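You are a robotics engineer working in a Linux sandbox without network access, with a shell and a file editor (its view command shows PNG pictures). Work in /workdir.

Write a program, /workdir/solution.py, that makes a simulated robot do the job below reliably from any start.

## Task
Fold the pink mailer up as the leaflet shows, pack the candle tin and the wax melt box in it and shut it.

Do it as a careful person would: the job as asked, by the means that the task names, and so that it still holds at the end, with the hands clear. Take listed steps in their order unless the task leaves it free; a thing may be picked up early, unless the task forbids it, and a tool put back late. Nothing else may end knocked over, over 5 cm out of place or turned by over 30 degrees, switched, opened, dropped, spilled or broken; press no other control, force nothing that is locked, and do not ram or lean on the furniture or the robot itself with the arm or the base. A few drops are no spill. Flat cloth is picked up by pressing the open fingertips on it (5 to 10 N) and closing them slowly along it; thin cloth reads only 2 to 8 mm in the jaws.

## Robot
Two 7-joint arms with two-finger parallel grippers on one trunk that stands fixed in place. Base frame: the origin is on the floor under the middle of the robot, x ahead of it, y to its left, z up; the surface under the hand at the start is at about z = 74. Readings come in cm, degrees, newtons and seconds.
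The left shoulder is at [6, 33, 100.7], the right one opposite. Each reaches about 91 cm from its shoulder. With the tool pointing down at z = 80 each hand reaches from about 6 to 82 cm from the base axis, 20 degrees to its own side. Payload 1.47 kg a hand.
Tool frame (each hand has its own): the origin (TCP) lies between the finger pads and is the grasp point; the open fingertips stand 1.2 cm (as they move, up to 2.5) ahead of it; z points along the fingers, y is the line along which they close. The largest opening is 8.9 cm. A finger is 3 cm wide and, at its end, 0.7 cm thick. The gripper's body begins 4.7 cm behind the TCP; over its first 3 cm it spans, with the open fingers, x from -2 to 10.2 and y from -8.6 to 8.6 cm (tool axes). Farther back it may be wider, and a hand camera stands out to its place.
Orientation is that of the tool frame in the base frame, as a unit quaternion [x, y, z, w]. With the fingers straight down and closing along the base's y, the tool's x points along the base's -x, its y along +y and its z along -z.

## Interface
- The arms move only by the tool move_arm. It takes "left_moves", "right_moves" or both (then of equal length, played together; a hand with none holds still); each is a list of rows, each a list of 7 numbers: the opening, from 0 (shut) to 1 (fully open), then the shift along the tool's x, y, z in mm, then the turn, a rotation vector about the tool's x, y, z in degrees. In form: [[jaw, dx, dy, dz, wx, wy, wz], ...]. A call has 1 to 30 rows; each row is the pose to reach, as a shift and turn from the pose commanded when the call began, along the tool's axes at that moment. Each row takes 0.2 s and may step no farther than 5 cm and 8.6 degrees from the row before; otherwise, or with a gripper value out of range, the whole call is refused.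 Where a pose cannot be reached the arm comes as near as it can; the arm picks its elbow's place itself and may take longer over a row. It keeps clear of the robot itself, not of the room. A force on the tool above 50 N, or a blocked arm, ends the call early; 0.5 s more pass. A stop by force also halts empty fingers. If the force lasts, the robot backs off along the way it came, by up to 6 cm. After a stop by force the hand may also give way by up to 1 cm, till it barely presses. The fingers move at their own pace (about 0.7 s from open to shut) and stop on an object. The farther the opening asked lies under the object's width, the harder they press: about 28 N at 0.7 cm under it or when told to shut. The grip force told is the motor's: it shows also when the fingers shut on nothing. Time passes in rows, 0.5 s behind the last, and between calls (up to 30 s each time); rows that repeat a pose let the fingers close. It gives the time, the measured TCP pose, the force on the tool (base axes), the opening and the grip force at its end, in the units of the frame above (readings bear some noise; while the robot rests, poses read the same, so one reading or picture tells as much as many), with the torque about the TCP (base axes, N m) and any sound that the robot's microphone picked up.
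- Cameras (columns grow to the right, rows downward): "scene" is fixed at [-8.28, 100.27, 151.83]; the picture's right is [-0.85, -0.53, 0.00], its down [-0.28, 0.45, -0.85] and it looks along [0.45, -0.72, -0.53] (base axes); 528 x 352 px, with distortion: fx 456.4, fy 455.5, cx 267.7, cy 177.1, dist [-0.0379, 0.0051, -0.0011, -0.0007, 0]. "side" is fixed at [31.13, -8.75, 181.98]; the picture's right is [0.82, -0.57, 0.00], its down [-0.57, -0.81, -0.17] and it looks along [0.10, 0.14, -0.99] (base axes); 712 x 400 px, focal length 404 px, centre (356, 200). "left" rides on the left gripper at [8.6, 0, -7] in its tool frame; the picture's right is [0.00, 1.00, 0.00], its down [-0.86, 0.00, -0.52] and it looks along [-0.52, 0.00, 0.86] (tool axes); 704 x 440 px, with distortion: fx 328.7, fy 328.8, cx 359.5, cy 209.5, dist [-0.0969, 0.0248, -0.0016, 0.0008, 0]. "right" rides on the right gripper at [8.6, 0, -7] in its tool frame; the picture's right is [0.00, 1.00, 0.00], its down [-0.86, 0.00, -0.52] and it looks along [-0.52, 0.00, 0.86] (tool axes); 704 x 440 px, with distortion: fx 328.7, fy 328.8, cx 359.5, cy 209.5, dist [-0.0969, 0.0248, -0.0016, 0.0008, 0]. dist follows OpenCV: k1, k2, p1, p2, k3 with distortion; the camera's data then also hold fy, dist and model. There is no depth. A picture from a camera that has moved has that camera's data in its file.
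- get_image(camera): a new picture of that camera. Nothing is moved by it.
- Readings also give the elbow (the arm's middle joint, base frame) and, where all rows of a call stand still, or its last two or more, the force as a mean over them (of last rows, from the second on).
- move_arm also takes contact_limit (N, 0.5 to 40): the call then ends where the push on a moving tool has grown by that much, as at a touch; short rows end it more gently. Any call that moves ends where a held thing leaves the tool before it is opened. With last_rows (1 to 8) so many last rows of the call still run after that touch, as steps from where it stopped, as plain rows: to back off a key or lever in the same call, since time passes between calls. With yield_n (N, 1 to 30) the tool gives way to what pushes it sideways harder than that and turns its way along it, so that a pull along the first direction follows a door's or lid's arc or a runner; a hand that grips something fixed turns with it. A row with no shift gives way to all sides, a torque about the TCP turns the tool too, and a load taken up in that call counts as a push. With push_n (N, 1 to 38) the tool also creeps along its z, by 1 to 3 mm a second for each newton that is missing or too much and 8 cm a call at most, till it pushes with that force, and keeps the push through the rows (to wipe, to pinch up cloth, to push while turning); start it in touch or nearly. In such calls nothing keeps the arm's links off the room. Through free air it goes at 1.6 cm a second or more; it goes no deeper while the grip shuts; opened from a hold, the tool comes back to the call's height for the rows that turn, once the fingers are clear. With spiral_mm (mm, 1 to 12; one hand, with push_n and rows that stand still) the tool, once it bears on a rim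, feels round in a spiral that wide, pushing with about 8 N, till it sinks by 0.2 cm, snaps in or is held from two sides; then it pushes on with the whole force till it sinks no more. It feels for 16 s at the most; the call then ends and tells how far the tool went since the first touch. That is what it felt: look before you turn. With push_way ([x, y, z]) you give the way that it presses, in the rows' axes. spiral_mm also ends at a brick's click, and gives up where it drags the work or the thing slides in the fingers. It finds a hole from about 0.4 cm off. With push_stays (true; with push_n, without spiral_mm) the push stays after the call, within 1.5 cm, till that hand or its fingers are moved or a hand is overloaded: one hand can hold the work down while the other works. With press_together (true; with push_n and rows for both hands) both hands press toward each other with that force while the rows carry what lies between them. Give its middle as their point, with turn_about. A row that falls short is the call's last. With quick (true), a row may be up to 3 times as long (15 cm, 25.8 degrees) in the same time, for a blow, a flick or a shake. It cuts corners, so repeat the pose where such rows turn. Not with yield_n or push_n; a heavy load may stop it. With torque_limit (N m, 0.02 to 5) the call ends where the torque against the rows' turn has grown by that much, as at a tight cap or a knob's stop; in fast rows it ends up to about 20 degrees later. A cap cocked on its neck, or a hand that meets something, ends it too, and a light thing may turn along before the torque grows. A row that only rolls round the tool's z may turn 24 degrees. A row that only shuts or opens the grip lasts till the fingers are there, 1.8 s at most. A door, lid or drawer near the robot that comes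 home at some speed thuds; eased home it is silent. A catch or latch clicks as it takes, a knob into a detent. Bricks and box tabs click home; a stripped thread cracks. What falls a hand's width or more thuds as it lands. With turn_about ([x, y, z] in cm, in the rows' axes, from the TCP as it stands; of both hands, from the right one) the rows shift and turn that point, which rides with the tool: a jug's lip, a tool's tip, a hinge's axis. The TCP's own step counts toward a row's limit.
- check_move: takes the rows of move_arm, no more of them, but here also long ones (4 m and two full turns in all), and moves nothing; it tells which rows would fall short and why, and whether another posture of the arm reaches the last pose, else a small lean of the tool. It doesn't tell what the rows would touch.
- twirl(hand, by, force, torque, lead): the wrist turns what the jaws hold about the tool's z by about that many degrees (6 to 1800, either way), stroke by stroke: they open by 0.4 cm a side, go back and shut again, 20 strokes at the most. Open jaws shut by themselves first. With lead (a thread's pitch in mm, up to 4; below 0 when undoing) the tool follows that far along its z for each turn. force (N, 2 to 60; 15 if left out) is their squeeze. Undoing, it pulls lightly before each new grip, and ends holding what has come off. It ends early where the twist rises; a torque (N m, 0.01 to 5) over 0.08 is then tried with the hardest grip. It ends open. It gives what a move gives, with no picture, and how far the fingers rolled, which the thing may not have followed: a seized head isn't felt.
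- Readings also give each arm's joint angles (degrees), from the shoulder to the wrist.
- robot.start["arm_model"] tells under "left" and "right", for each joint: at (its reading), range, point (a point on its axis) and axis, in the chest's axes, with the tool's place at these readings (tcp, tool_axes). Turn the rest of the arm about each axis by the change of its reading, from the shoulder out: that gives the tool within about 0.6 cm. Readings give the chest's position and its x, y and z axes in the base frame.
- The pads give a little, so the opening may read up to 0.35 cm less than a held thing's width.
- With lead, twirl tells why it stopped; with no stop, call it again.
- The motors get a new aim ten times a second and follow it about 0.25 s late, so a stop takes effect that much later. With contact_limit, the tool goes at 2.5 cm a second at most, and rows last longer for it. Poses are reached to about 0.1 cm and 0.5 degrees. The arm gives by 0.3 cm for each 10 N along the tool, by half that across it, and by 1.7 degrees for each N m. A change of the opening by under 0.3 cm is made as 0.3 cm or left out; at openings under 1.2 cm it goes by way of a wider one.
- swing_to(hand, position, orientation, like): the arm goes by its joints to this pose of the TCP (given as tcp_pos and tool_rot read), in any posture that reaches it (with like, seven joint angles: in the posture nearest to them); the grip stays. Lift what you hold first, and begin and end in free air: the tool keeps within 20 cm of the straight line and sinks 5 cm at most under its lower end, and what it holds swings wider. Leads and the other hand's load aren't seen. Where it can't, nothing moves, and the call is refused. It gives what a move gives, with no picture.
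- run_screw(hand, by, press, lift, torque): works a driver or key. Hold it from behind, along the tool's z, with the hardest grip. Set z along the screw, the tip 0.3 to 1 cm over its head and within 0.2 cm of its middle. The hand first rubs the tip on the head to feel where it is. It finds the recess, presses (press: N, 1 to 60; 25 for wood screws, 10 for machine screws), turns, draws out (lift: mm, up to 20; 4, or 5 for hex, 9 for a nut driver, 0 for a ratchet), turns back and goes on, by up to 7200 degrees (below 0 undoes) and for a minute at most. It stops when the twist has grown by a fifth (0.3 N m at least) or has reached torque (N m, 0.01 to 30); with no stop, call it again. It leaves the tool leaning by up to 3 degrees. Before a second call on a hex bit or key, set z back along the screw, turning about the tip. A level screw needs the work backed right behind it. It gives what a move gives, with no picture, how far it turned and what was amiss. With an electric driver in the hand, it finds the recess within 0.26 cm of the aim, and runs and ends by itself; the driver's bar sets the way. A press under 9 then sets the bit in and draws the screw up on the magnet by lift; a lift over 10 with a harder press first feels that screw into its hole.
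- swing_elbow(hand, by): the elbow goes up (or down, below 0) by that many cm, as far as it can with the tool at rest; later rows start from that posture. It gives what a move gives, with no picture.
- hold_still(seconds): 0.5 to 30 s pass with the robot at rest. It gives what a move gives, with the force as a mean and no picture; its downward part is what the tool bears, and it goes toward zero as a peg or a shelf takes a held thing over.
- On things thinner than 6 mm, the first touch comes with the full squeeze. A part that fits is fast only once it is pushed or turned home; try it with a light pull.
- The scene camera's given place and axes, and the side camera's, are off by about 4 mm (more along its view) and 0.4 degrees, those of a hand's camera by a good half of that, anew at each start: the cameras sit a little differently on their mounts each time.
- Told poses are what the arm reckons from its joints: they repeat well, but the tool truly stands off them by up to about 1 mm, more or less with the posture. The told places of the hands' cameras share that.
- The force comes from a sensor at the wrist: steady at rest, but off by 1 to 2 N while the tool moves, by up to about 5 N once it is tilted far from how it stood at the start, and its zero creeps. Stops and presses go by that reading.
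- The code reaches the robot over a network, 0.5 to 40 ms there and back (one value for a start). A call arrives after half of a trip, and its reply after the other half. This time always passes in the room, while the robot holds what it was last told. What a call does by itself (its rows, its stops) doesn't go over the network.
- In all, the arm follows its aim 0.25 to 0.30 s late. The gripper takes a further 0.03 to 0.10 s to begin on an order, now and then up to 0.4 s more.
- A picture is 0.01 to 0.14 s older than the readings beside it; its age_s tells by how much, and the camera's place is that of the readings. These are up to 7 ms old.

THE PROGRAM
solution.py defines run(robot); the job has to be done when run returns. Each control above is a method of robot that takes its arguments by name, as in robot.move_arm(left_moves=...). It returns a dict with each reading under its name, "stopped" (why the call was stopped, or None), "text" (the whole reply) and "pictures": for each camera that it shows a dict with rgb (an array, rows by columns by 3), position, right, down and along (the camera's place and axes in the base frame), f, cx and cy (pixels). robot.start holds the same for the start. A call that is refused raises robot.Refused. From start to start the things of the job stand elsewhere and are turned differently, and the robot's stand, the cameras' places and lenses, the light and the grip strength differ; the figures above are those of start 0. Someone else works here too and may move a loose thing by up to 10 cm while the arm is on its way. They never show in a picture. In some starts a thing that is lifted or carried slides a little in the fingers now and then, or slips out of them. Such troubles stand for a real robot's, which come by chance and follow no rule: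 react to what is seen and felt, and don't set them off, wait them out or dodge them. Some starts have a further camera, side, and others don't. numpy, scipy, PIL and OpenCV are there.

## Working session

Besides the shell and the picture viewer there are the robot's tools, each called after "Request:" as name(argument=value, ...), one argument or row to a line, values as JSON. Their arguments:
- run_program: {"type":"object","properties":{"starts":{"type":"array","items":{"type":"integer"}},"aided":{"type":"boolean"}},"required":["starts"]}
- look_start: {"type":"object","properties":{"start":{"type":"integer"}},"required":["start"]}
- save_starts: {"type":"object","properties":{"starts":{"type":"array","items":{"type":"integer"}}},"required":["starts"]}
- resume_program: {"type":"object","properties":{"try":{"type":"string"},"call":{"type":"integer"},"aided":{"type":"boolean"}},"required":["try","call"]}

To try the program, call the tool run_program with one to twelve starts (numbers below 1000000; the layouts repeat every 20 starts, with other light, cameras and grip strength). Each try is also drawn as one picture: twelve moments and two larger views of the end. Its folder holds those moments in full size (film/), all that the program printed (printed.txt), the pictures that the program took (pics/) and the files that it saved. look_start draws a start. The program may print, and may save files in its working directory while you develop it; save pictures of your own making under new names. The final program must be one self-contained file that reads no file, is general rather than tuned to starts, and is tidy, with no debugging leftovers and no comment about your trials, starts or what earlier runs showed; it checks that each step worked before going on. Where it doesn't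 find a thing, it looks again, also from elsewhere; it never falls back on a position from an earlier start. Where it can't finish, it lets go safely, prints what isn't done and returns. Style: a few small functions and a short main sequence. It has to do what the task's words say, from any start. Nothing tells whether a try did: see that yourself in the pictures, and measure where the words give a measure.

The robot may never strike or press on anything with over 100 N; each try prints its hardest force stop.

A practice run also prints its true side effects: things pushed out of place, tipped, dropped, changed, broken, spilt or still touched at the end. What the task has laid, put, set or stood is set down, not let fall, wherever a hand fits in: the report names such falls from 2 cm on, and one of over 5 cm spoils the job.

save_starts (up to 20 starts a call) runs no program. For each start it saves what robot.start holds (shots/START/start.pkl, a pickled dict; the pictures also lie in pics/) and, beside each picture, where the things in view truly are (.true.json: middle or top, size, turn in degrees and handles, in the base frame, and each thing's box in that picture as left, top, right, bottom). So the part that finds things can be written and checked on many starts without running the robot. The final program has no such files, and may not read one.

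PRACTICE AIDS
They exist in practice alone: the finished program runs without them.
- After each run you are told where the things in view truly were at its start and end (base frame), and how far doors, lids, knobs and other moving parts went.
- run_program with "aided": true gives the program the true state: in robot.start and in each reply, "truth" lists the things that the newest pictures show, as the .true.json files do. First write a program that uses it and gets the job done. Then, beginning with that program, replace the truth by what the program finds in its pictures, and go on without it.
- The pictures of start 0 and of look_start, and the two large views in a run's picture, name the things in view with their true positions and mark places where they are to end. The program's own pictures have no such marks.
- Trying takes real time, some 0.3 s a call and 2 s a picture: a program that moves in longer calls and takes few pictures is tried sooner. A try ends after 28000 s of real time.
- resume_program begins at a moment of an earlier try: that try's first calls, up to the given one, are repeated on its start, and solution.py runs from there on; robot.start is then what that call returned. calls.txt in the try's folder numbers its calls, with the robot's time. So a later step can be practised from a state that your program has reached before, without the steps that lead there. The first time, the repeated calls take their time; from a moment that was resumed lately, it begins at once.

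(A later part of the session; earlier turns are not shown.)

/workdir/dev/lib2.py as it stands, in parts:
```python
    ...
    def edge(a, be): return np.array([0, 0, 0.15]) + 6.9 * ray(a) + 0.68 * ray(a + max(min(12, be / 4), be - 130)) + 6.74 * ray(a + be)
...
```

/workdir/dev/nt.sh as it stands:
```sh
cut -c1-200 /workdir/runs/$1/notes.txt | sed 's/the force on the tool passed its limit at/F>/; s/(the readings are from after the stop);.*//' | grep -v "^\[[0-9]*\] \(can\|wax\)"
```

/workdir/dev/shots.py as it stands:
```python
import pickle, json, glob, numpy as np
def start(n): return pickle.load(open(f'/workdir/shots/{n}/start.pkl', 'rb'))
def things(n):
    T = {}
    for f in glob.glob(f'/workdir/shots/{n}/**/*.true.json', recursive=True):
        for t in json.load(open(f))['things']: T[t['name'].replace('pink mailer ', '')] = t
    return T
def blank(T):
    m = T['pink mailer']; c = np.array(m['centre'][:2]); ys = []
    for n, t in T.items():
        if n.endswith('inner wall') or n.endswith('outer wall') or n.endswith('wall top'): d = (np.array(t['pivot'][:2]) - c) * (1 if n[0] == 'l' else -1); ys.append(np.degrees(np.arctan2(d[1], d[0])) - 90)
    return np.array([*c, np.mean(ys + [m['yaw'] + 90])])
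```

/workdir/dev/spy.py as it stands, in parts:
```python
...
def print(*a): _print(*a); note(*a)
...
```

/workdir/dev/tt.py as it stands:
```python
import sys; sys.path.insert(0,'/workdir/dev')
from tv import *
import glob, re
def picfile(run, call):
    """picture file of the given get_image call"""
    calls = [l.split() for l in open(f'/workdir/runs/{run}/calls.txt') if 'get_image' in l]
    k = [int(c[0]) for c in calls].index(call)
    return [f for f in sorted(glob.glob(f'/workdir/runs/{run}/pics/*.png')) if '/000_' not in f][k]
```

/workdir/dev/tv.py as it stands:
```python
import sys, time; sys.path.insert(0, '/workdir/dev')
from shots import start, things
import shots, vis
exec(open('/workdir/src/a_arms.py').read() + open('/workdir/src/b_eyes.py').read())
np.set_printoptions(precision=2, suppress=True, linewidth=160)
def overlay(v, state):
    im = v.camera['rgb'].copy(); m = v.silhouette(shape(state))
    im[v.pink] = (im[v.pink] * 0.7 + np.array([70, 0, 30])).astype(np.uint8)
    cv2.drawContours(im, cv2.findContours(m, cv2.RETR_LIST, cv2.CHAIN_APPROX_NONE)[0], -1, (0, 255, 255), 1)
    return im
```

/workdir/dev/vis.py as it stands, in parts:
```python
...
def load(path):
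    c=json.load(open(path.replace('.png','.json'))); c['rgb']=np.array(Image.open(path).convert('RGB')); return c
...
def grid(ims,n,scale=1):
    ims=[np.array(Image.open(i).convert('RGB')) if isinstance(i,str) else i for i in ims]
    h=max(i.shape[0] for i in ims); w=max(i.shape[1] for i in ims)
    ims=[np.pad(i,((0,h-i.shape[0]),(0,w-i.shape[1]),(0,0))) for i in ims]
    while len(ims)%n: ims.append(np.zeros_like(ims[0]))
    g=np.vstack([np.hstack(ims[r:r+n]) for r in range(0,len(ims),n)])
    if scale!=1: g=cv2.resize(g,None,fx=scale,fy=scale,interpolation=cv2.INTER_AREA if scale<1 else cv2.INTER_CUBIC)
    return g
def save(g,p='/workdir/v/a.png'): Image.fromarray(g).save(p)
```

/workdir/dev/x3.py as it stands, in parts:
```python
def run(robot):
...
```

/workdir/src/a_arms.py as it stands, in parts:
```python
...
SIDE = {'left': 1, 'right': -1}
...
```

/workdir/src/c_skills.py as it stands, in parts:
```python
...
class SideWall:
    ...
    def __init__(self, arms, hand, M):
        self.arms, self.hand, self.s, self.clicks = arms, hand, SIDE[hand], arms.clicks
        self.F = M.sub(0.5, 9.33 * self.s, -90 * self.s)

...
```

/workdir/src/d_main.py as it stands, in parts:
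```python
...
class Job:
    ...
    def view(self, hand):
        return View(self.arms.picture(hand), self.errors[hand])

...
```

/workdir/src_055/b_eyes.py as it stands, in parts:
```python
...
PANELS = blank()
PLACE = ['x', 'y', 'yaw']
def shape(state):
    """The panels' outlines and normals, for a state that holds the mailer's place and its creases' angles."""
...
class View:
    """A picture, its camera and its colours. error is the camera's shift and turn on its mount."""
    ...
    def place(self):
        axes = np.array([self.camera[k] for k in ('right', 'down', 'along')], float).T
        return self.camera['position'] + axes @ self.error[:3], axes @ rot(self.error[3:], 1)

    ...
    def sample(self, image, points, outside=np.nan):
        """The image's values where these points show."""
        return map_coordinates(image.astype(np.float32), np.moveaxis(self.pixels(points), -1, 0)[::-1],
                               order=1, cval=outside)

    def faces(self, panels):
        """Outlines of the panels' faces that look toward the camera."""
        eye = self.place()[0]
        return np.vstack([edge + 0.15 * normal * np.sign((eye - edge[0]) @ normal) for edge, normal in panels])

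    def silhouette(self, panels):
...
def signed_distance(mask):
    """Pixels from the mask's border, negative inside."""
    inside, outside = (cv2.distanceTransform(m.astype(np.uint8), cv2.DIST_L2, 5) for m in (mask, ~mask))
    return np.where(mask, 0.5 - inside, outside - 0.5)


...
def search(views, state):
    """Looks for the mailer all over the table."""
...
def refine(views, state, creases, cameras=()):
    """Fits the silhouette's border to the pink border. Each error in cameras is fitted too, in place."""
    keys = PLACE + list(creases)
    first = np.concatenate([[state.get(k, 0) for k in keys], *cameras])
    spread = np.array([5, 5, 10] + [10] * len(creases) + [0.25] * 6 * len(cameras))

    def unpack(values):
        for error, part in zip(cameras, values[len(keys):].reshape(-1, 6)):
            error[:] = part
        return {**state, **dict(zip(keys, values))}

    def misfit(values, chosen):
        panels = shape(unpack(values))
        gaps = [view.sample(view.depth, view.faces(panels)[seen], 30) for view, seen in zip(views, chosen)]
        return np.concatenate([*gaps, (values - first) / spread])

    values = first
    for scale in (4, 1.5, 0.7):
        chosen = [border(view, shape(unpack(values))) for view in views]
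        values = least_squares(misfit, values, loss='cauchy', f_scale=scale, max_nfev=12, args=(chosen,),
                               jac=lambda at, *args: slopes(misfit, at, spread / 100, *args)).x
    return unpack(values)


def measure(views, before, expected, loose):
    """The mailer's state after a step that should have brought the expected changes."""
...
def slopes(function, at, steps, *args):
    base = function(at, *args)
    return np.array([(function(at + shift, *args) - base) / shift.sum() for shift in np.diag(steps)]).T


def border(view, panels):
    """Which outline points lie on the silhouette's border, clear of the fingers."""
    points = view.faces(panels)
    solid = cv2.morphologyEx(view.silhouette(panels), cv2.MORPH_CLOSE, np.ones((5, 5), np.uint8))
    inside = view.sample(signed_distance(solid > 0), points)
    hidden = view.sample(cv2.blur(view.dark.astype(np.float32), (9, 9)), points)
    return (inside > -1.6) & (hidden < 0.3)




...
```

```bash
cd /workdir && cat runs/062_start6/o.txt
```

```text
start 478.1 [40.92  3.08 79.5 ] [ 0.  -2.8 11.9] [-0.09  0.08  0.04] 1.09 8.4 clicks 0  []
push 22 0.75 480.3 [40.9   2.99 78.16] [ 0.16 -4.93 15.66] [-0.25  0.47  0.05] 0.92 5.4 clicks 0  []
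push 22 0.75 482.4 [40.88  3.02 78.09] [-0.42 -6.93 21.8 ] [-0.26  0.58  0.01] 0.95 5.8 clicks 0  []
push 30 0.75 484.6 [40.89  3.02 78.03] [ -2.75 -10.96  29.58] [-0.22  0.82  0.05] 0.95 6.3 clicks 0  []
nudge right [ 0.  -0.2  0. ] 485.8 [40.89  3.01 78.03] [-1.35 -6.08 25.84] [-0.3   0.82 -0.06] 0.95 6.2 clicks 0  []
nudge right [ 0.  -0.2  0. ] 486.9 [40.9   3.   78.03] [ 0.57 -1.43 23.34] [-0.35  0.8  -0.14] 0.95 5.9 clicks 0  []
nudge right [ 0.  -0.2  0. ] 488.1 [40.9   2.99 78.03] [ 2.06  3.57 21.05] [-0.4   0.82 -0.21] 0.95 6.2 clicks 0  []
nudge right [ 0.  -0.2  0. ] 489.3 [40.89  2.98 78.03] [ 3.57  7.08 19.45] [-0.41  0.84 -0.26] 0.95 5.5 clicks 0  []
nudge right [ 0.  -0.2  0. ] 490.4 [40.9   2.97 78.04] [ 3.42 10.81 18.01] [-0.42  0.8  -0.33] 0.95 5.4 clicks 0  []
nudge right [ 0.    0.   -0.15] 491.6 [40.9   2.96 78.04] [ 2.48  8.85 22.65] [-0.39  0.89 -0.3 ] 0.95 5.8 clicks 0  []
nudge right [ 0.    0.   -0.15] 492.8 [40.9   2.96 78.04] [ 2.02  7.77 25.03] [-0.38  0.89 -0.27] 0.95 6.3 clicks 0  []
nudge right [ 0.    0.   -0.15] 494.0 [40.9   2.95 78.03] [ 1.13  5.82 29.46] [-0.35  0.93 -0.24] 0.95 5.3 clicks 0  []
nudge right [ 0.    0.   -0.15] 495.1 [40.9   2.95 78.02] [ 0.67  4.67 32.07] [-0.33  1.   -0.2 ] 0.95 5.4 clicks 0  []
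nudge right [ 0.    0.   -0.15] 496.3 [40.9   2.94 78.  ] [ 0.26  3.58 34.46] [-0.33  1.06 -0.19] 0.95 5.3 clicks 0  []
nudge right [ 0.    0.   -0.15] 497.5 [40.87  2.95 77.81] [ 0.32  2.96 36.18] [-0.4   1.4  -0.17] 0.95 5.8 clicks 2  []
```

```bash
cd /workdir
cat > /tmp/l1.py <<'EOF'
import pickle, numpy as np
np.set_printoptions(precision=2, suppress=True, linewidth=200)
for s in (0,1,2,4,5,6,7,10,15):
    L=pickle.load(open(f'/workdir/runs/056_start{s}/looks.pkl','rb'))
    E=np.array([[l['got'][k]-l['truth'][k] for k in ('x','y','yaw')] for l in L if l['truth']])
    print(s,len(L),'mean',E.mean(0),'sd',E.std(0),'max',np.abs(E).max(0),L[0]['errors']['left'],L[0]['errors']['right'])
EOF
python3 /tmp/l1.py; sh dev/nt.sh 056_start10 | cut -c1-140
```

```text
0 24 mean [ 0.13 -0.07 -0.17] sd [0.05 0.03 0.11] max [0.21 0.13 0.32] [-0.05  0.08 -0.07 -0.04 -0.09  0.07] [-0.22  0.12  0.59  0.1  -0.07  0.16]
1 23 mean [-0.04 -0.12  0.08] sd [0.05 0.04 0.13] max [0.12 0.2  0.3 ] [ 0.21 -0.07  0.34  0.04 -0.11 -0.17] [-0.23  0.06 -0.03 -0.26  0.03  0.11]
2 25 mean [-0.05  0.14  0.29] sd [0.05 0.06 0.2 ] max [0.15 0.22 0.6 ] [ 0.06 -0.13  0.25 -0.28 -0.04 -0.09] [-0.02 -0.03  0.14 -0.28  0.26 -0.34]
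4 30 mean [-0.05  0.1  -0.14] sd [0.06 0.04 0.15] max [0.15 0.17 0.67] [-0.04  0.06  0.3  -0.19 -0.    0.05] [ 0.03  0.24 -0.06 -0.07 -0.15  0.29]
5 25 mean [0.03 0.06 0.01] sd [0.04 0.03 0.18] max [0.09 0.13 0.4 ] [ 0.31 -0.04  0.13  0.05  0.27 -0.14] [ 0.19  0.12  0.46 -0.11 -0.1  -0.34]
6 24 mean [ 0.03 -0.02 -0.33] sd [0.04 0.04 0.17] max [0.08 0.09 0.77] [ 0.08  0.09  0.63 -0.19 -0.41  0.26] [ 0.37 -0.22 -0.22 -0.37 -0.18  0.31]
7 23 mean [ 0.05 -0.03 -0.2 ] sd [0.05 0.03 0.15] max [0.15 0.08 0.52] [ 0.27 -0.06  0.41  0.   -0.02  0.22] [ 0.01  0.09 -0.35 -0.25 -0.06  0.29]
10 25 mean [-0.17 -0.27 -0.36] sd [0.04 0.08 0.16] max [0.3  0.4  0.71] [ 0.17 -0.11 -0.12 -0.05  0.06  0.31] [-0.01  0.01 -0.62 -0.46 -0.23  0.33]
15 24 mean [0.06 0.09 0.1 ] sd [0.07 0.05 0.2 ] max [0.18 0.18 0.43] [-0.13 -0.07 -0.55  0.13  0.08 -0.18] [ 0.12 -0.16  0.37 -0.11  0.06 -0.11]
[12] == 0 done t=17 edge 29.65
[15] (44.6,2.1,-4.2) e(-0.3,-0.2,-0.3)
[15] == 1 done t=19 
[21] (41.2,11.6,1.4) e(-0.2,-0.1,-0.4)
[34] (41.3,11.6,1.9) e(-0.2,-0.2,-0.2) FW=79/78
[34] == 2 done t=66 
[45] (41.1,11.0,1.9) e(-0.1,-0.2,-0.4) LIW=16/15
[57] (41.1,11.3,1.9) e(-0.2,-0.2,-0.5) RIW=14/11
[57] == 3 done t=116 
[63] Setback: the edge slipped off the pad
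[68] (40.9,11.4,1.9) e(-0.2,-0.2,-0.5)
[80] (40.4,11.5,1.2) e(-0.2,-0.2,-0.0)
[92] (39.4,11.5,1.2) e(-0.2,-0.2,-0.2)
[104] (38.5,11.5,1.4) e(-0.1,-0.3,-0.4)
[120] (37.7,11.6,4.0) e(-0.1,-0.3,-0.5) lid=1/3 TF=4/2
[120] == 4 done t=282 
[128] (41.5,12.3,0.0) e(-0.2,-0.3,-0.3)
[143] (41.5,12.3,-0.3) e(-0.2,-0.3,-0.4) LFE=90/79 LBE=87/86 LIW=16/12 FIXED LFE
[158] (41.5,12.4,0.0) e(-0.1,-0.4,-0.3) LFE=90/83 LBE=87/82 LIW=16/11 RFE=80/80 RBE=78/78
[158] == 5 done t=392 
[171] Setback: the wall is not in the jaws
[176] (42.0,12.4,0.0) e(-0.2,-0.2,-0.1) TF=4/57 LBE=87/83 RFE=68/62 RBE=67/63 RIW=18/10 FIXED TF
[182] lift stopped in row 11 (right hand): F> 50 N 
[182] Setback: stopped in row 11 (right hand): F> 50 N 
[187] (41.9,12.4,1.0) e(-0.2,-0.2,-0.7) TF=4/52 RIW=18/8 FIXED TF RIW
[208] (42.0,12.4,0.8) e(-0.2,-0.4,-0.5) LFE=90/61 LBE=85/80 ROW=90/91 FIXED LFE
[215] lock heard: click, click | stopped in row 12 (left hand): F> 64 N 
[215] Setback: stopped in row 12 (left hand): F> 64 N 
[221] (41.9,12.3,0.9) e(-0.2,-0.4,-0.5) LOW=90/88 RWT=85/90 RIW=94/90
[221] == 6 done t=554 
[236] (41.9,12.3,0.9) e(-0.1,-0.4,-0.5) RWT=85/90 RIW=94/90
[245] (41.9,12.3,0.9) e(-0.1,-0.4,-0.4) RWT=85/90 RIW=94/90
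[264] (41.9,12.3,0.9) e(-0.1,-0.3,-0.5) RWT=85/90 RIW=94/90
[271] (41.9,12.3,0.9) e(-0.1,-0.4,-0.6) RWT=85/90 RIW=94/90
[271] == 7 done t=666 
[283] (42.1,12.1,1.4) e(-0.2,-0.2,-0.3) TF=56/56 RWT=85/90 RIW=94/90
[291] (42.0,12.1,1.2) e(-0.1,-0.2,-0.1) RWT=85/90 RIW=94/90 RLW=93/92
[301] (42.1,12.1,0.9) e(-0.2,-0.3,-0.3) LLW=94/94 RWT=85/90 RIW=94/90
[301] == 8 done t=750 
[314] (42.1,12.1,0.9) e(-0.2,-0.2,-0.3) RWT=85/90 RIW=95/90
[314] == 9 done t=785 
[314] The mailer is folded, packed and shut.
```

```bash
cd /workdir && nproc && cat > dev/ev.py <<'EOF'
"""offline check of calibration + measure on recorded looks: ev.py mode run..."""
import sys; sys.path.insert(0,'/workdir/dev')
import os; os.environ['OMP_NUM_THREADS']='1'; os.environ['OPENBLAS_NUM_THREADS']='1'
from tt import *
import tv, pickle
cv2.setNumThreads(1)
from multiprocessing import Pool
def short(n): return ''.join(w[0] for w in n.split()).upper() if n != 'lid' else 'lid'
def calib(run):
    calls = [l.split() for l in open(f'/workdir/runs/{run}/calls.txt') if 'get_image' in l][:6]
    errors = {h: np.zeros(NERR) for h in SIDE}
    views = []
    for c in calls:
        f = picfile(run, int(c[0])); h = 'left' if 'left' in f else 'right'
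        views.append(View(vis.load(f), errors[h]))
    st = refine(views, search(views, dict.fromkeys(PANELS, 0.0)), [], list(errors.values()))
    return errors, st, views
NERR = len(View.__init__.__defaults__[0])
def one(run):
    errors, st, _ = calib(run); out = []; E = []
    for l in pickle.load(open(f'/workdir/runs/{run}/looks.pkl', 'rb')):
        T = l['truth']
        if not T: continue
        views = [View(vis.load(picfile(run, c)), errors[h]) for c, h in l['pics']]
        if MODE == 'refine': S = refine(views, {**l['got'], **T}, sorted(l['loose']))
        else: S = measure(views, l['before'], l['expected'], LOOSE(l))
        E.append([S[k] - T[k] for k in PLACE])
        bad = [f'{short(k)}={T[k]:.0f}/{S[k]:.0f}' for k in sorted(LOOSE(l)) if k in T and abs(S[k] - T[k]) > 5]
        if bad: out.append(f'[{l["pics"][-1][0]}] ' + ' '.join(bad))
    E = np.array(E)
    return f'{run} mean {E.mean(0)} max {np.abs(E).max(0)} {errors["left"]} {errors["right"]}\n    ' + ' '.join(out), E
LOOSE = lambda l: l['loose']
MODE = sys.argv[1] if len(sys.argv) > 1 else ''
if __name__ == '__main__':
    runs = sys.argv[2:] or [f'056_start{s}' for s in (0,1,2,4,5,6,7,10,15)]
    R = Pool(min(len(runs), os.cpu_count())).map(one, runs)
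    for t, _ in R: print(t)
    print('rms', np.sqrt((np.vstack([e for _, e in R]) ** 2).mean(0)))
EOF
time python3 dev/ev.py refine
```

```text
2
056_start0 mean [ 0.13 -0.08 -0.11] max [0.2  0.15 0.31] [-0.05  0.08 -0.07 -0.04 -0.09  0.07] [-0.22  0.12  0.59  0.1  -0.07  0.16]
    [199] LBE=87/79 LFE=88/69
056_start1 mean [-0.04 -0.12  0.13] max [0.12 0.21 0.3 ] [ 0.21 -0.07  0.34  0.04 -0.11 -0.17] [-0.23  0.06 -0.03 -0.26  0.03  0.11]
    [214] LBE=84/79
056_start2 mean [-0.05  0.13  0.31] max [0.16 0.22 0.6 ] [ 0.06 -0.13  0.25 -0.28 -0.04 -0.09] [-0.02 -0.03  0.14 -0.28  0.26 -0.34]
    
056_start4 mean [-0.06  0.1  -0.1 ] max [0.15 0.17 0.68] [-0.04  0.06  0.3  -0.19 -0.    0.05] [ 0.03  0.24 -0.06 -0.07 -0.15  0.29]
    [220] LBE=86/81 [235] LFE=88/81 RBE=80/75 RFE=82/74 [254] LFE=88/80
056_start5 mean [0.03 0.05 0.07] max [0.08 0.11 0.39] [ 0.31 -0.04  0.13  0.05  0.27 -0.14] [ 0.19  0.12  0.46 -0.11 -0.1  -0.34]
    [185] LBE=86/80 [204] LBE=86/81 LFE=89/78
056_start6 mean [ 0.03 -0.02 -0.28] max [0.09 0.09 0.77] [ 0.08  0.09  0.63 -0.19 -0.41  0.26] [ 0.37 -0.22 -0.22 -0.37 -0.18  0.31]
    [210] LBE=88/78 LFE=88/65
056_start7 mean [ 0.05 -0.03 -0.14] max [0.15 0.11 0.45] [ 0.27 -0.06  0.41  0.   -0.02  0.22] [ 0.01  0.09 -0.35 -0.25 -0.06  0.29]
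    [190] LBE=86/77 LFE=89/83
056_start10 mean [-0.17 -0.27 -0.31] max [0.3 0.4 0.7] [ 0.17 -0.11 -0.12 -0.05  0.06  0.31] [-0.01  0.01 -0.62 -0.46 -0.23  0.33]
    [143] LFE=90/80 [158] LBE=87/82 LFE=90/83 [176] RFE=68/63 RIW=18/11 [187] RIW=18/8 [208] LBE=85/78 LFE=90/60
056_start15 mean [0.05 0.09 0.15] max [0.17 0.2  0.42] [-0.13 -0.07 -0.55  0.13  0.08 -0.18] [ 0.12 -0.16  0.37 -0.11  0.06 -0.11]
    [174] RBE=81/76
rms [0.09 0.13 0.26]
real	0m29.089s
user	0m50.811s
sys	0m0.651s
```

```bash
cd /workdir && cat > /tmp/c1.py <<'EOF'
import sys; sys.path.insert(0,'/workdir/dev')
from ev import *
errors, st, views = calib('056_start10')
print({k:round(st[k],2) for k in PLACE})
vis.save(vis.grid([overlay(v, st) for v in views], 2))
EOF
python3 /tmp/c1.py
```

```text
{'x': np.float64(44.35), 'y': np.float64(1.92), 'yaw': np.float64(-4.46)}
```

View /workdir/v/a.png

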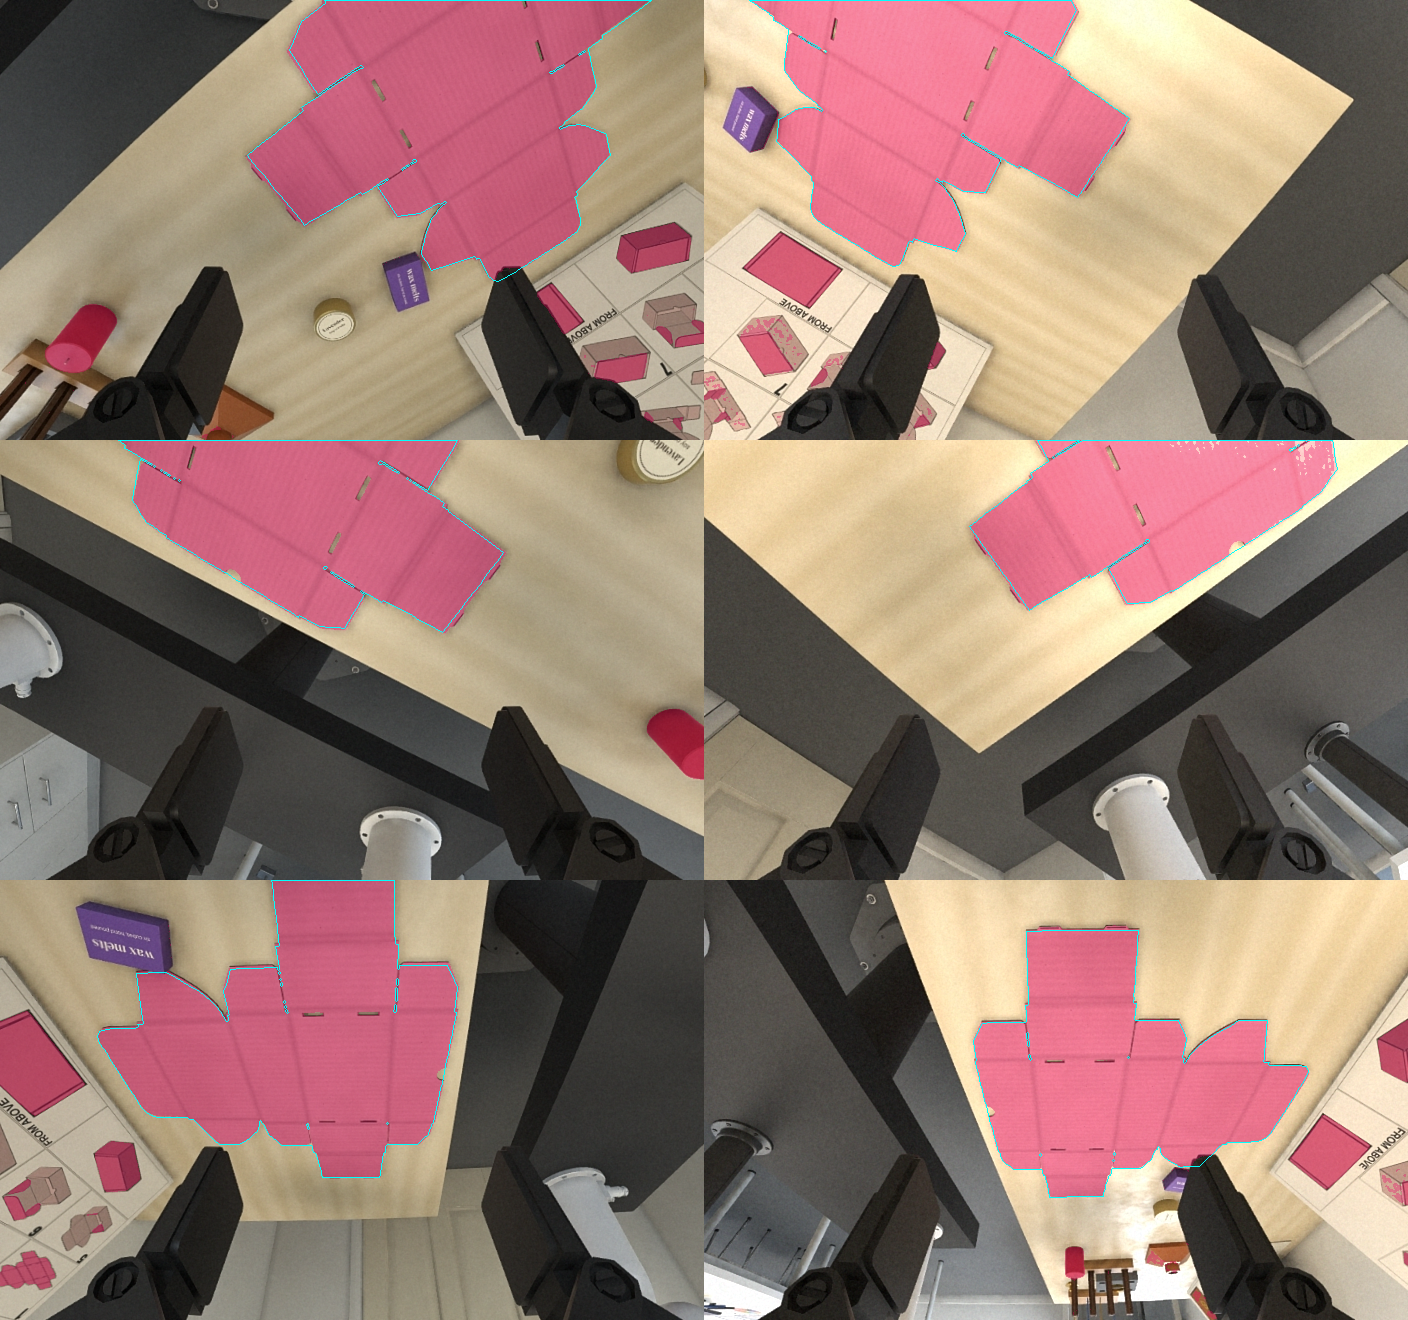

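```bash
cd /workdir && cp src/b_eyes.py /tmp/b0.py && python3 - <<'EOF'
s=open('/workdir/src/b_eyes.py').read()
s=s.replace('''    def faces(self, panels):
        """Outlines of the panels' faces that look toward the camera."""
        eye = self.place()[0]
        return np.vstack([edge + 0.15 * normal * np.sign((eye - edge[0]) @ normal) for edge, normal in panels])
''','''    def faces(self, panels, toward=0.15):
        """Outlines of the panels' faces that look toward the camera, or away from it."""
        eye = self.place()[0]
        return np.vstack([edge + toward * normal * np.sign((eye - edge[0]) @ normal) for edge, normal in panels])
''')
s=s.replace('''    inside = view.sample(signed_distance(solid > 0), points)
''','''    inside, under = view.sample(signed_distance(solid > 0), np.array([points, view.faces(panels, -0.15)]))
''')
s=s.replace("return (inside > -1.6) & (hidden < 0.3)","return (inside > -1.6) & (under - inside < float(__import__('os').environ.get('U', 1))) & (hidden < 0.3)")
open('/workdir/src/b_eyes.py','w').write(s)
EOF
for u in 0.3 1.0; do U=$u python3 dev/ev.py refine | cut -c1-150; done
```

```text
056_start0 mean [ 0.14 -0.07 -0.05] max [0.2  0.13 0.26] [-0.07  0.03 -0.08 -0.08 -0.01 -0.08] [-0.25  0.05  0.53  0.03 -0.03  0.16]
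    [180] TF=1/147
056_start1 mean [-0.03 -0.13  0.25] max [0.12 0.23 0.45] [ 0.17 -0.11  0.32  0.   -0.04 -0.26] [-0.24  0.01 -0.11 -0.27  0.04  0.09]
    [161] TF=2/125 [177] TF=2/-225 [192] LBE=86/81 TF=2/-6
056_start2 mean [-0.06  0.1   0.35] max [0.14 0.31 0.58] [ 0.14 -0.17  0.31 -0.31 -0.16 -0.09] [ 0.02 -0.14  0.11 -0.39  0.22 -0.31]
    [197] LBE=85/80 TF=1/10 [221] LBE=85/41
056_start4 mean [-0.05  0.11 -0.04] max [0.14 0.21 0.6 ] [-0.05  0.05  0.31 -0.21  0.03 -0.  ] [-0.01  0.24 -0.04 -0.07 -0.1   0.28]
    [235] TF=2/-6
056_start5 mean [0.03 0.06 0.04] max [0.09 0.16 0.36] [ 0.35 -0.16  0.12 -0.1   0.23 -0.2 ] [ 0.23  0.03  0.45 -0.22 -0.14 -0.34]
    
056_start6 mean [ 0.02 -0.02 -0.27] max [0.08 0.12 0.79] [ 0.06  0.1   0.64 -0.18 -0.36  0.2 ] [ 0.4  -0.38 -0.24 -0.54 -0.19  0.33]
    [170] TF=2/-5 [185] TF=2/-4 [210] LBE=88/61 LFE=88/82
056_start7 mean [ 0.05 -0.02 -0.17] max [0.13 0.13 0.46] [ 0.3  -0.09  0.43 -0.04 -0.05  0.2 ] [ 0.01  0.02 -0.35 -0.32 -0.05  0.33]
    [154] TF=2/142
056_start10 mean [-0.14 -0.3  -0.55] max [0.28 0.44 0.87] [ 0.34 -0.31 -0.17 -0.28 -0.17  0.32] [ 0.03  0.03 -0.59 -0.4  -0.38  0.57]
    [128] TF=4/22 [158] TF=4/209 [176] LBE=87/37 LFE=90/83 [187] LBE=87/42 LFE=90/85 [208] LBE=85/24
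056_start15 mean [0.04 0.04 0.26] max [0.12 0.17 0.49] [-0.13 -0.09 -0.53  0.1   0.08 -0.19] [ 0.11 -0.26  0.38 -0.22  0.11 -0.14]
    [159] TF=2/-8 [174] TF=2/-8
rms [0.09 0.14 0.32]
056_start0 mean [ 0.13 -0.08 -0.07] max [0.19 0.15 0.26] [-0.08  0.04 -0.08 -0.07 -0.02 -0.05] [-0.24  0.02  0.54  0.   -0.05  0.18]
    [138] TF=1/125 [180] TF=1/27 [199] LBE=87/80 LFE=88/82
056_start1 mean [-0.03 -0.13  0.2 ] max [0.12 0.22 0.4 ] [ 0.21 -0.08  0.34  0.02 -0.09 -0.23] [-0.23  0.04 -0.07 -0.25  0.02  0.13]
    [161] TF=2/-118 [192] TF=2/-5 [214] LBE=84/79
056_start2 mean [-0.05  0.11  0.4 ] max [0.12 0.33 0.62] [ 0.1  -0.18  0.28 -0.34 -0.07 -0.12] [ 0.01 -0.08  0.15 -0.32  0.23 -0.34]
    [155] TF=1/-17 [197] TF=1/8 [221] LBE=85/47
056_start4 mean [-0.05  0.09 -0.08] max [0.15 0.18 0.62] [-0.03  0.04  0.3  -0.22  0.    0.02] [ 0.02  0.22 -0.06 -0.09 -0.15  0.31]
    [220] LBE=86/81 [235] TF=2/-7
056_start5 mean [0.03 0.05 0.05] max [0.09 0.11 0.39] [ 0.32 -0.09  0.12 -0.    0.27 -0.17] [ 0.18  0.1   0.46 -0.13 -0.09 -0.31]
    [170] LBE=86/80 [204] LFE=89/77
056_start6 mean [ 0.03 -0.04 -0.24] max [0.08 0.12 0.74] [ 0.08  0.06  0.63 -0.23 -0.39  0.2 ] [ 0.32 -0.34 -0.22 -0.51 -0.12  0.33]
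    [154] TF=2/-20 [170] TF=2/-7 [185] LFE=88/82 TF=2/-4 [210] LBE=88/82 LFE=88/69
056_start7 mean [ 0.04 -0.03 -0.16] max [0.12 0.13 0.44] [ 0.26 -0.12  0.4  -0.06 -0.01  0.2 ] [ 0.02  0.03 -0.36 -0.31 -0.08  0.34]
    [154] TF=2/198 [169] TF=2/-3
056_start10 mean [-0.16 -0.26 -0.42] max [0.27 0.44 0.73] [ 0.2  -0.27 -0.2  -0.19  0.03  0.3 ] [-0.03 -0.13 -0.63 -0.59 -0.25  0.45]
    [128] TF=4/23 [143] LFE=90/84 TF=4/-2 [158] LFE=90/81 TF=4/-4 [176] LFE=90/83 [187] LBE=87/42 LFE=90/75 RIW=18/11 [208] LFE=90/48
056_start15 mean [0.05 0.03 0.24] max [0.13 0.16 0.48] [-0.13 -0.11 -0.55  0.08  0.08 -0.2 ] [ 0.11 -0.24  0.37 -0.19  0.08 -0.08]
    [159] LFE=87/81 TF=2/-5
rms [0.09 0.13 0.29]
```

```bash
cd /workdir && cp /tmp/b0.py src/b_eyes.py && cat > /tmp/c2.py <<'EOF'
import sys; sys.path.insert(0,'/workdir/dev')
from ev import *
for s in (10, 0, 2, 1):
    run=f'056_start{s}'
    errors, st, views = calib(run)
    T = pickle.load(open(f'/workdir/runs/{run}/looks.pkl', 'rb'))[0]['truth']
    print(s, [round(st[k]-T[k],2) for k in PLACE])
    # each view alone with the calibrated errors, and with zero errors
    for v in views:
        a = refine([v], st, []); b = refine([View(v.camera)], st, [])
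        P = shape(st); g = v.sample(v.depth, v.faces(P)[border(v, P)], 30)
        print('  ', np.array([a[k]-T[k] for k in PLACE]), np.array([b[k]-T[k] for k in PLACE]), 'n', len(g), 'med', np.median(g).round(2), 'mad', np.median(np.abs(g)).round(2))
EOF
python3 /tmp/c2.py
```

```text
10 [np.float64(-0.25), np.float64(-0.18), np.float64(-0.26)]
   [-0.31 -0.41  0.03] [-0.54 -0.24  0.05] n 144 med -0.39 mad 0.86
   [-0.23 -0.04 -0.47] [ 0.08 -0.25 -0.2 ] n 139 med -0.19 mad 0.51
   [-0.33 -0.39  0.05] [-0.1  -0.36 -0.09] n 87 med -0.79 mad 0.91
   [-0.19  0.05 -0.15] [-0.01  0.34  0.23] n 75 med -0.08 mad 0.59
   [-0.33 -0.43 -0.02] [-0.48 -0.55 -0.02] n 198 med -0.15 mad 0.75
   [-0.26 -0.02 -0.45] [-0.49 -0.07 -0.22] n 208 med -0.32 mad 0.56
0 [np.float64(0.02), np.float64(-0.04), np.float64(-0.35)]
   [ 0.03 -0.13 -0.11] [0.09 0.2  0.07] n 140 med -0.09 mad 0.5
   [ 0.05  0.02 -0.4 ] [-0.07  0.12 -0.34] n 134 med -0.15 mad 0.43
   [-0.09 -0.17  0.07] [ 0.05 -0.35  0.64] n 83 med -0.67 mad 0.89
   [-0.06  0.   -0.53] [ 0.06 -0.09 -0.19] n 83 med -0.05 mad 0.69
   [ 0.01 -0.16 -0.22] [-0.26 -0.32  0.  ] n 208 med -0.12 mad 0.54
   [ 0.03  0.06 -0.45] [ 0.16  0.15 -0.31] n 209 med -0.02 mad 0.47
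2 [np.float64(-0.08), np.float64(0.13), np.float64(0.34)]
   [-0.1   0.06  0.5 ] [-0.2   0.09  0.12] n 148 med -0.23 mad 0.47
   [-0.    0.24  0.21] [-0.12  0.17 -0.  ] n 136 med -0.19 mad 0.49
   [-0.2  -0.    0.58] [0.04 0.12 0.24] n 82 med -0.67 mad 0.83
   [-0.11  0.15  0.07] [0.03 0.14 0.16] n 77 med -0.22 mad 0.74
   [-0.12  0.05  0.45] [ 0.02 -0.24  0.03] n 207 med -0.08 mad 0.43
   [-0.05  0.26  0.24] [-0.01  0.43  0.12] n 191 med -0.17 mad 0.52
1 [np.float64(-0.12), np.float64(-0.17), np.float64(0.22)]
   [-0.07 -0.22  0.29] [-0.27 -0.    0.4 ] n 130 med -0.18 mad 0.4
   [-0.13 -0.14  0.2 ] [-0.   -0.23 -0.06] n 169 med 0.01 mad 0.53
   [-0.16 -0.18  0.42] [ 0.08 -0.18  0.46] n 70 med -0.37 mad 0.72
   [-0.16 -0.12  0.09] [-0.24  0.   -0.46] n 86 med -0.32 mad 0.54
   [-0.09 -0.28  0.29] [-0.29 -0.64  0.46] n 194 med -0.25 mad 0.45
   [-0.14 -0.13  0.19] [-0.12 -0.17  0.22] n 181 med -0.2 mad 0.37
```

```bash
cd /workdir && cat > /tmp/c3.py <<'EOF'
import sys; sys.path.insert(0,'/workdir/dev')
from ev import *
for s in (0,1,2,4,5,6,7,10,15):
    L = pickle.load(open(f'/workdir/runs/056_start{s}/looks.pkl', 'rb'))
    print(s, [f"{short(k)} {l['truth'].get(k,-1):.0f}/{l['got'][k]:.0f}" for l in L for k in l['expected'] if 'inner' in k or 'tuck' in k])
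ims=[]
for run,call in (('056_start10',176),('056_start10',283)):
    l=[l for l in pickle.load(open(f'/workdir/runs/{run}/looks.pkl', 'rb')) if l['pics'][-1][0]==call][0]
    ims+=[overlay(View(vis.load(picfile(run,c)), l['errors'][h]), l['got']) for c,h in l['pics']]
vis.save(vis.grid(ims,2))
EOF
python3 /tmp/c3.py
```

```text
0 ['LIW 19/18', 'RIW 19/20', 'TF -1/10', 'TF -1/23', 'TF -1/30', 'TF 1/-1', 'TF 56/55', 'TF -1/103']
1 ['LIW 18/16', 'RIW 18/17', 'TF -1/10', 'TF -1/22', 'TF -1/31', 'TF 2/-0']
2 ['LIW 17/15', 'RIW 18/16', 'TF -1/10', 'TF -1/22', 'TF -1/29', 'TF 1/0', 'TF 56/56', 'TF -1/99']
4 ['LIW 17/17', 'RIW 19/20', 'TF -1/6', 'TF -1/20', 'TF -1/29', 'TF 2/1', 'TF 56/55', 'TF -1/91']
5 ['LIW 17/16', 'RIW 19/19', 'TF -1/11', 'TF -1/23', 'TF -1/37', 'TF 4/17', 'TF 56/56', 'TF -1/92']
6 ['LIW 18/18', 'RIW 18/17', 'TF -1/12', 'TF -1/24', 'TF -1/32', 'TF 2/-0', 'TF 56/56', 'TF -1/100']
7 ['LIW 18/17', 'RIW 20/19', 'TF -1/7', 'TF -1/23', 'TF -1/31', 'TF 3/-0', 'TF 56/56', 'TF -1/90']
10 ['LIW 16/15', 'RIW 14/11', 'TF -1/3', 'TF -1/12', 'TF -1/23', 'TF -1/34', 'TF 4/2', 'TF 56/56', 'TF -1/93']
15 ['LIW 15/14', 'RIW 19/19', 'TF -1/8', 'TF -1/25', 'TF -1/34', 'TF 2/-0', 'TF 55/55', 'TF -1/92']
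```

View /workdir/v/a.png

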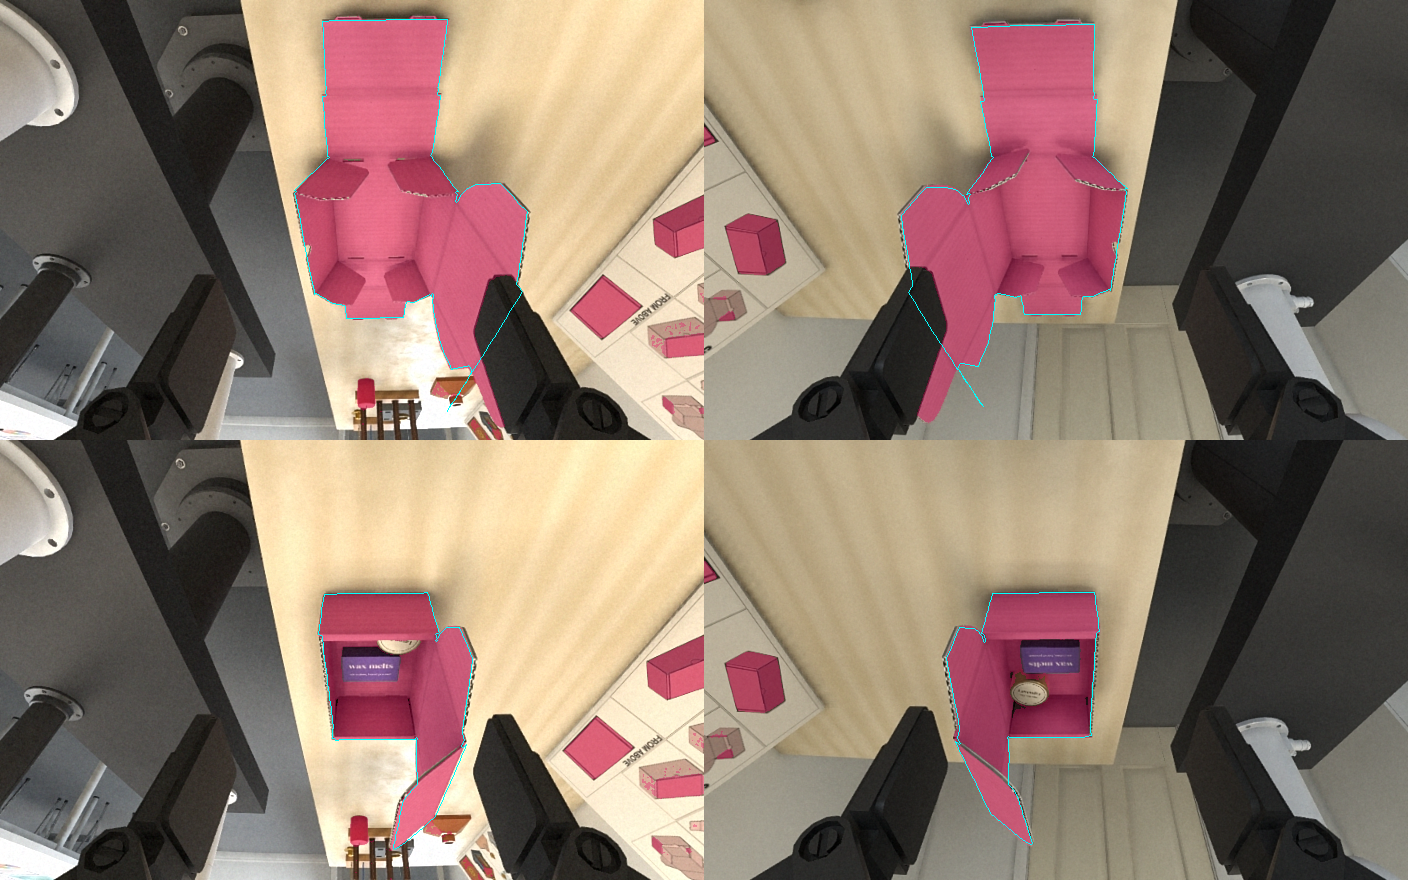

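```bash
cd /workdir && python3 - <<'EOF'
s=open('/workdir/src/b_eyes.py').read()
s=s.replace("spread = np.array([5, 5, 10] + [10] * len(creases) + [0.25] * 6 * len(cameras))","spread = np.array([5, 5, 10] + [1.5] * len(creases) + [0.25] * 6 * len(cameras))")
s=s.replace("""        values = least_squares(misfit, values, loss='cauchy', f_scale=scale, max_nfev=12, args=(chosen,),
                               jac=lambda at, *args: slopes(misfit, at, spread / 100, *args)).x""","""        values = least_squares(misfit, values, lambda at, *args: slopes(misfit, at, spread / 100, *args),
                               (first - 4 * spread, first + 4 * spread), loss='cauchy', f_scale=scale,
                               max_nfev=12, args=(chosen,)).x""")
s=s.replace("(hidden < 0.3)\n\n\n\n\n","(hidden < 0.3)\n\n\n")
open('/workdir/src/b_eyes.py','w').write(s)
EOF
time python3 dev/ev.py measure | cut -c1-220
```

```text
056_start0 mean [ 0.14 -0.06 -0.1 ] max [0.23 0.12 0.25] [-0.05  0.08 -0.05 -0.03 -0.04 -0.06] [-0.24  0.13  0.55  0.13 -0.03  0.1 ]
    
056_start1 mean [-0.04 -0.12  0.09] max [0.12 0.2  0.31] [ 0.21 -0.07  0.34  0.03 -0.12 -0.18] [-0.23  0.07 -0.03 -0.25  0.03  0.1 ]
    
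056_start2 mean [-0.05  0.14  0.29] max [0.15 0.23 0.6 ] [ 0.06 -0.12  0.25 -0.28 -0.04 -0.09] [-0.03 -0.03  0.14 -0.28  0.27 -0.34]
    [171] LFE=87/96 [182] LFE=87/92 [221] LBE=85/93
056_start4 mean [-0.06  0.1  -0.14] max [0.15 0.17 0.67] [-0.04  0.06  0.3  -0.19 -0.    0.05] [ 0.03  0.24 -0.06 -0.07 -0.15  0.29]
    [220] LFE=88/80 [235] LBE=86/81 LFE=88/80 [254] LFE=88/76
056_start5 mean [0.03 0.06 0.01] max [0.09 0.13 0.4 ] [ 0.31 -0.04  0.13  0.05  0.27 -0.14] [ 0.19  0.12  0.46 -0.11 -0.1  -0.34]
    [146] TF=4/18 [170] LBE=86/79 [185] LFE=88/83 [204] LBE=86/80 LFE=89/83
056_start6 mean [ 0.03 -0.01 -0.34] max [0.09 0.09 0.77] [ 0.09  0.06  0.63 -0.23 -0.41  0.25] [ 0.37 -0.21 -0.23 -0.36 -0.18  0.32]
    [170] LFE=88/80 [185] RFE=81/88 [210] LFE=88/83
056_start7 mean [ 0.05 -0.03 -0.2 ] max [0.15 0.09 0.53] [ 0.26 -0.06  0.41  0.   -0.02  0.23] [ 0.01  0.09 -0.34 -0.25 -0.06  0.3 ]
    [169] RFE=80/88 [190] LFE=89/83
056_start10 mean [-0.17 -0.28 -0.38] max [0.31 0.4  0.73] [ 0.19 -0.12 -0.11 -0.06  0.02  0.36] [-0.03  0.02 -0.58 -0.44 -0.22  0.35]
    [143] LFE=90/96 [158] LIW=16/11 RBE=78/84 [176] LBE=87/79 RFE=68/75 RIW=18/12 TF=4/57 [187] RIW=18/10 TF=4/55
056_start15 mean [0.05 0.09 0.1 ] max [0.17 0.18 0.43] [-0.13 -0.07 -0.55  0.13  0.08 -0.18] [ 0.12 -0.17  0.37 -0.12  0.06 -0.11]
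    [159] LFE=87/96 [174] LFE=87/92 [196] LBE=83/91
rms [0.1  0.13 0.27]
real	1m14.145s
user	2m21.598s
sys	0m0.398s
```

```bash
cd /workdir && cat > /tmp/c4.py <<'EOF'
import sys; sys.path.insert(0,'/workdir/dev')
from ev import *
for s in (0,1,2,4,5,6,7,10,15):
    run=f'056_start{s}'
    L = pickle.load(open(f'/workdir/runs/{run}/looks.pkl', 'rb'))
    l=L[len(L)//2+2]; o=[]
    for c,h in l['pics']:
        v=View(vis.load(picfile(run,c))); im=cv2.GaussianBlur(v.camera['rgb'],(0,0),0.8)
        m=np.zeros(im.shape[:2],np.uint8); cv2.fillPoly(m,[np.array([(205,285),(228,300),(225,345),(180,385),(160,370)]),np.array([(510,285),(490,300),(490,345),(530,385),(550,370)])],1)
        f=im[m>0]; p=im[v.pink]
        o.append(f'{np.median(f,0)} p95 {np.percentile(f[:,0],95)} | pink p1 {np.percentile(p[:,0],1)} med {np.median(p,0)} p99 {np.percentile(p[:,0],99)}')
    print(s,*o,sep='   ')
EOF
python3 /tmp/c4.py
```

```text
0   [36. 34. 33.] p95 48.0 | pink p1 72.0 med [163. 113. 114.] p99 197.0   [43. 39. 36.] p95 52.0 | pink p1 79.0 med [168. 113. 112.] p99 204.0
1   [35. 32. 31.] p95 45.0 | pink p1 76.0 med [154. 104. 102.] p99 187.0   [39. 32. 27.] p95 45.0 | pink p1 44.0 med [165. 107.  98.] p99 193.0
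2   [39. 36. 33.] p95 51.0 | pink p1 94.0 med [185. 127. 121.] p99 216.0   [39. 35. 31.] p95 48.0 | pink p1 86.0 med [181. 123. 118.] p99 205.0
4   [38. 37. 35.] p95 55.0 | pink p1 102.0 med [176. 126. 126.] p99 207.0   [33. 30. 28.] p95 41.0 | pink p1 84.0 med [154. 108. 109.] p99 183.0
5   [40. 35. 32.] p95 46.0 | pink p1 75.0 med [162. 109. 106.] p99 195.0   [36. 33. 28.] p95 44.0 | pink p1 64.0 med [142.  93.  88.] p99 171.0
6   [35. 33. 30.] p95 42.0 | pink p1 63.0 med [141.  96.  94.] p99 166.0   [38. 36. 34.] p95 48.0 | pink p1 71.0 med [161. 108. 106.] p99 190.0
7   [40. 36. 31.] p95 48.0 | pink p1 74.0 med [164. 110. 103.] p99 206.0   [34. 32. 29.] p95 44.0 | pink p1 66.0 med [146.  97.  94.] p99 179.0
10   [46. 44. 40.] p95 60.0 | pink p1 119.0 med [216. 148. 144.] p99 248.0   [35. 32. 30.] p95 42.0 | pink p1 79.0 med [156. 109. 108.] p99 187.0
15   [31. 29. 26.] p95 47.0 | pink p1 69.0 med [147.  97.  89.] p99 179.0   [32. 31. 29.] p95 41.0 | pink p1 65.0 med [134.  91.  89.] p99 171.0
```

Request:
save_starts(
  starts=[20,21,22,23,24,25,26,27,28,29,30,31,32,33,34,35,36,37,38,39],
)

```text
shots/20: start.pkl, pics/000_scene.true.json, pics/000_right.true.json, pics/000_left.true.json, pics/000_side.true.json
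shots/21: start.pkl, pics/000_scene.true.json, pics/000_right.true.json, pics/000_left.true.json, pics/000_side.true.json
shots/22: start.pkl, pics/000_scene.true.json, pics/000_right.true.json, pics/000_left.true.json, pics/000_side.true.json
shots/23: start.pkl, pics/000_scene.true.json, pics/000_right.true.json, pics/000_left.true.json, pics/000_side.true.json
shots/24: start.pkl, pics/000_scene.true.json, pics/000_right.true.json, pics/000_left.true.json, pics/000_side.true.json
shots/25: start.pkl, pics/000_scene.true.json, pics/000_right.true.json, pics/000_left.true.json, pics/000_side.true.json
shots/26: start.pkl, pics/000_scene.true.json, pics/000_right.true.json, pics/000_left.true.json, pics/000_side.true.json
shots/27: start.pkl, pics/000_scene.true.json, pics/000_right.true.json, pics/000_left.true.json, pics/000_side.true.json
shots/28: start.pkl, pics/000_scene.true.json, pics/000_right.true.json, pics/000_left.true.json, pics/000_side.true.json
shots/29: start.pkl, pics/000_scene.true.json, pics/000_right.true.json, pics/000_left.true.json, pics/000_side.true.json
shots/30: start.pkl, pics/000_scene.true.json, pics/000_right.true.json, pics/000_left.true.json, pics/000_side.true.json
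shots/31: start.pkl, pics/000_scene.true.json, pics/000_right.true.json, pics/000_left.true.json, pics/000_side.true.json
shots/32: start.pkl, pics/000_scene.true.json, pics/000_right.true.json, pics/000_left.true.json, pics/000_side.true.json
shots/33: start.pkl, pics/000_scene.true.json, pics/000_right.true.json, pics/000_left.true.json, pics/000_side.true.json
shots/34: start.pkl, pics/000_scene.true.json, pics/000_right.true.json, pics/000_left.true.json, pics/000_side.true.json
shots/35: start.pkl, pics/000_scene.true.json, pics/000_right.true.json, pics/000_left.true.json, pics/000_side.true.json
shots/36: start.pkl, pics/000_scene.true.json, pics/000_right.true.json, pics/000_left.true.json, pics/000_side.true.json
shots/37: start.pkl, pics/000_scene.true.json, pics/000_right.true.json, pics/000_left.true.json, pics/000_side.true.json
shots/38: start.pkl, pics/000_scene.true.json, pics/000_right.true.json, pics/000_left.true.json, pics/000_side.true.json
shots/39: start.pkl, pics/000_scene.true.json, pics/000_right.true.json, pics/000_left.true.json, pics/000_side.true.json
```

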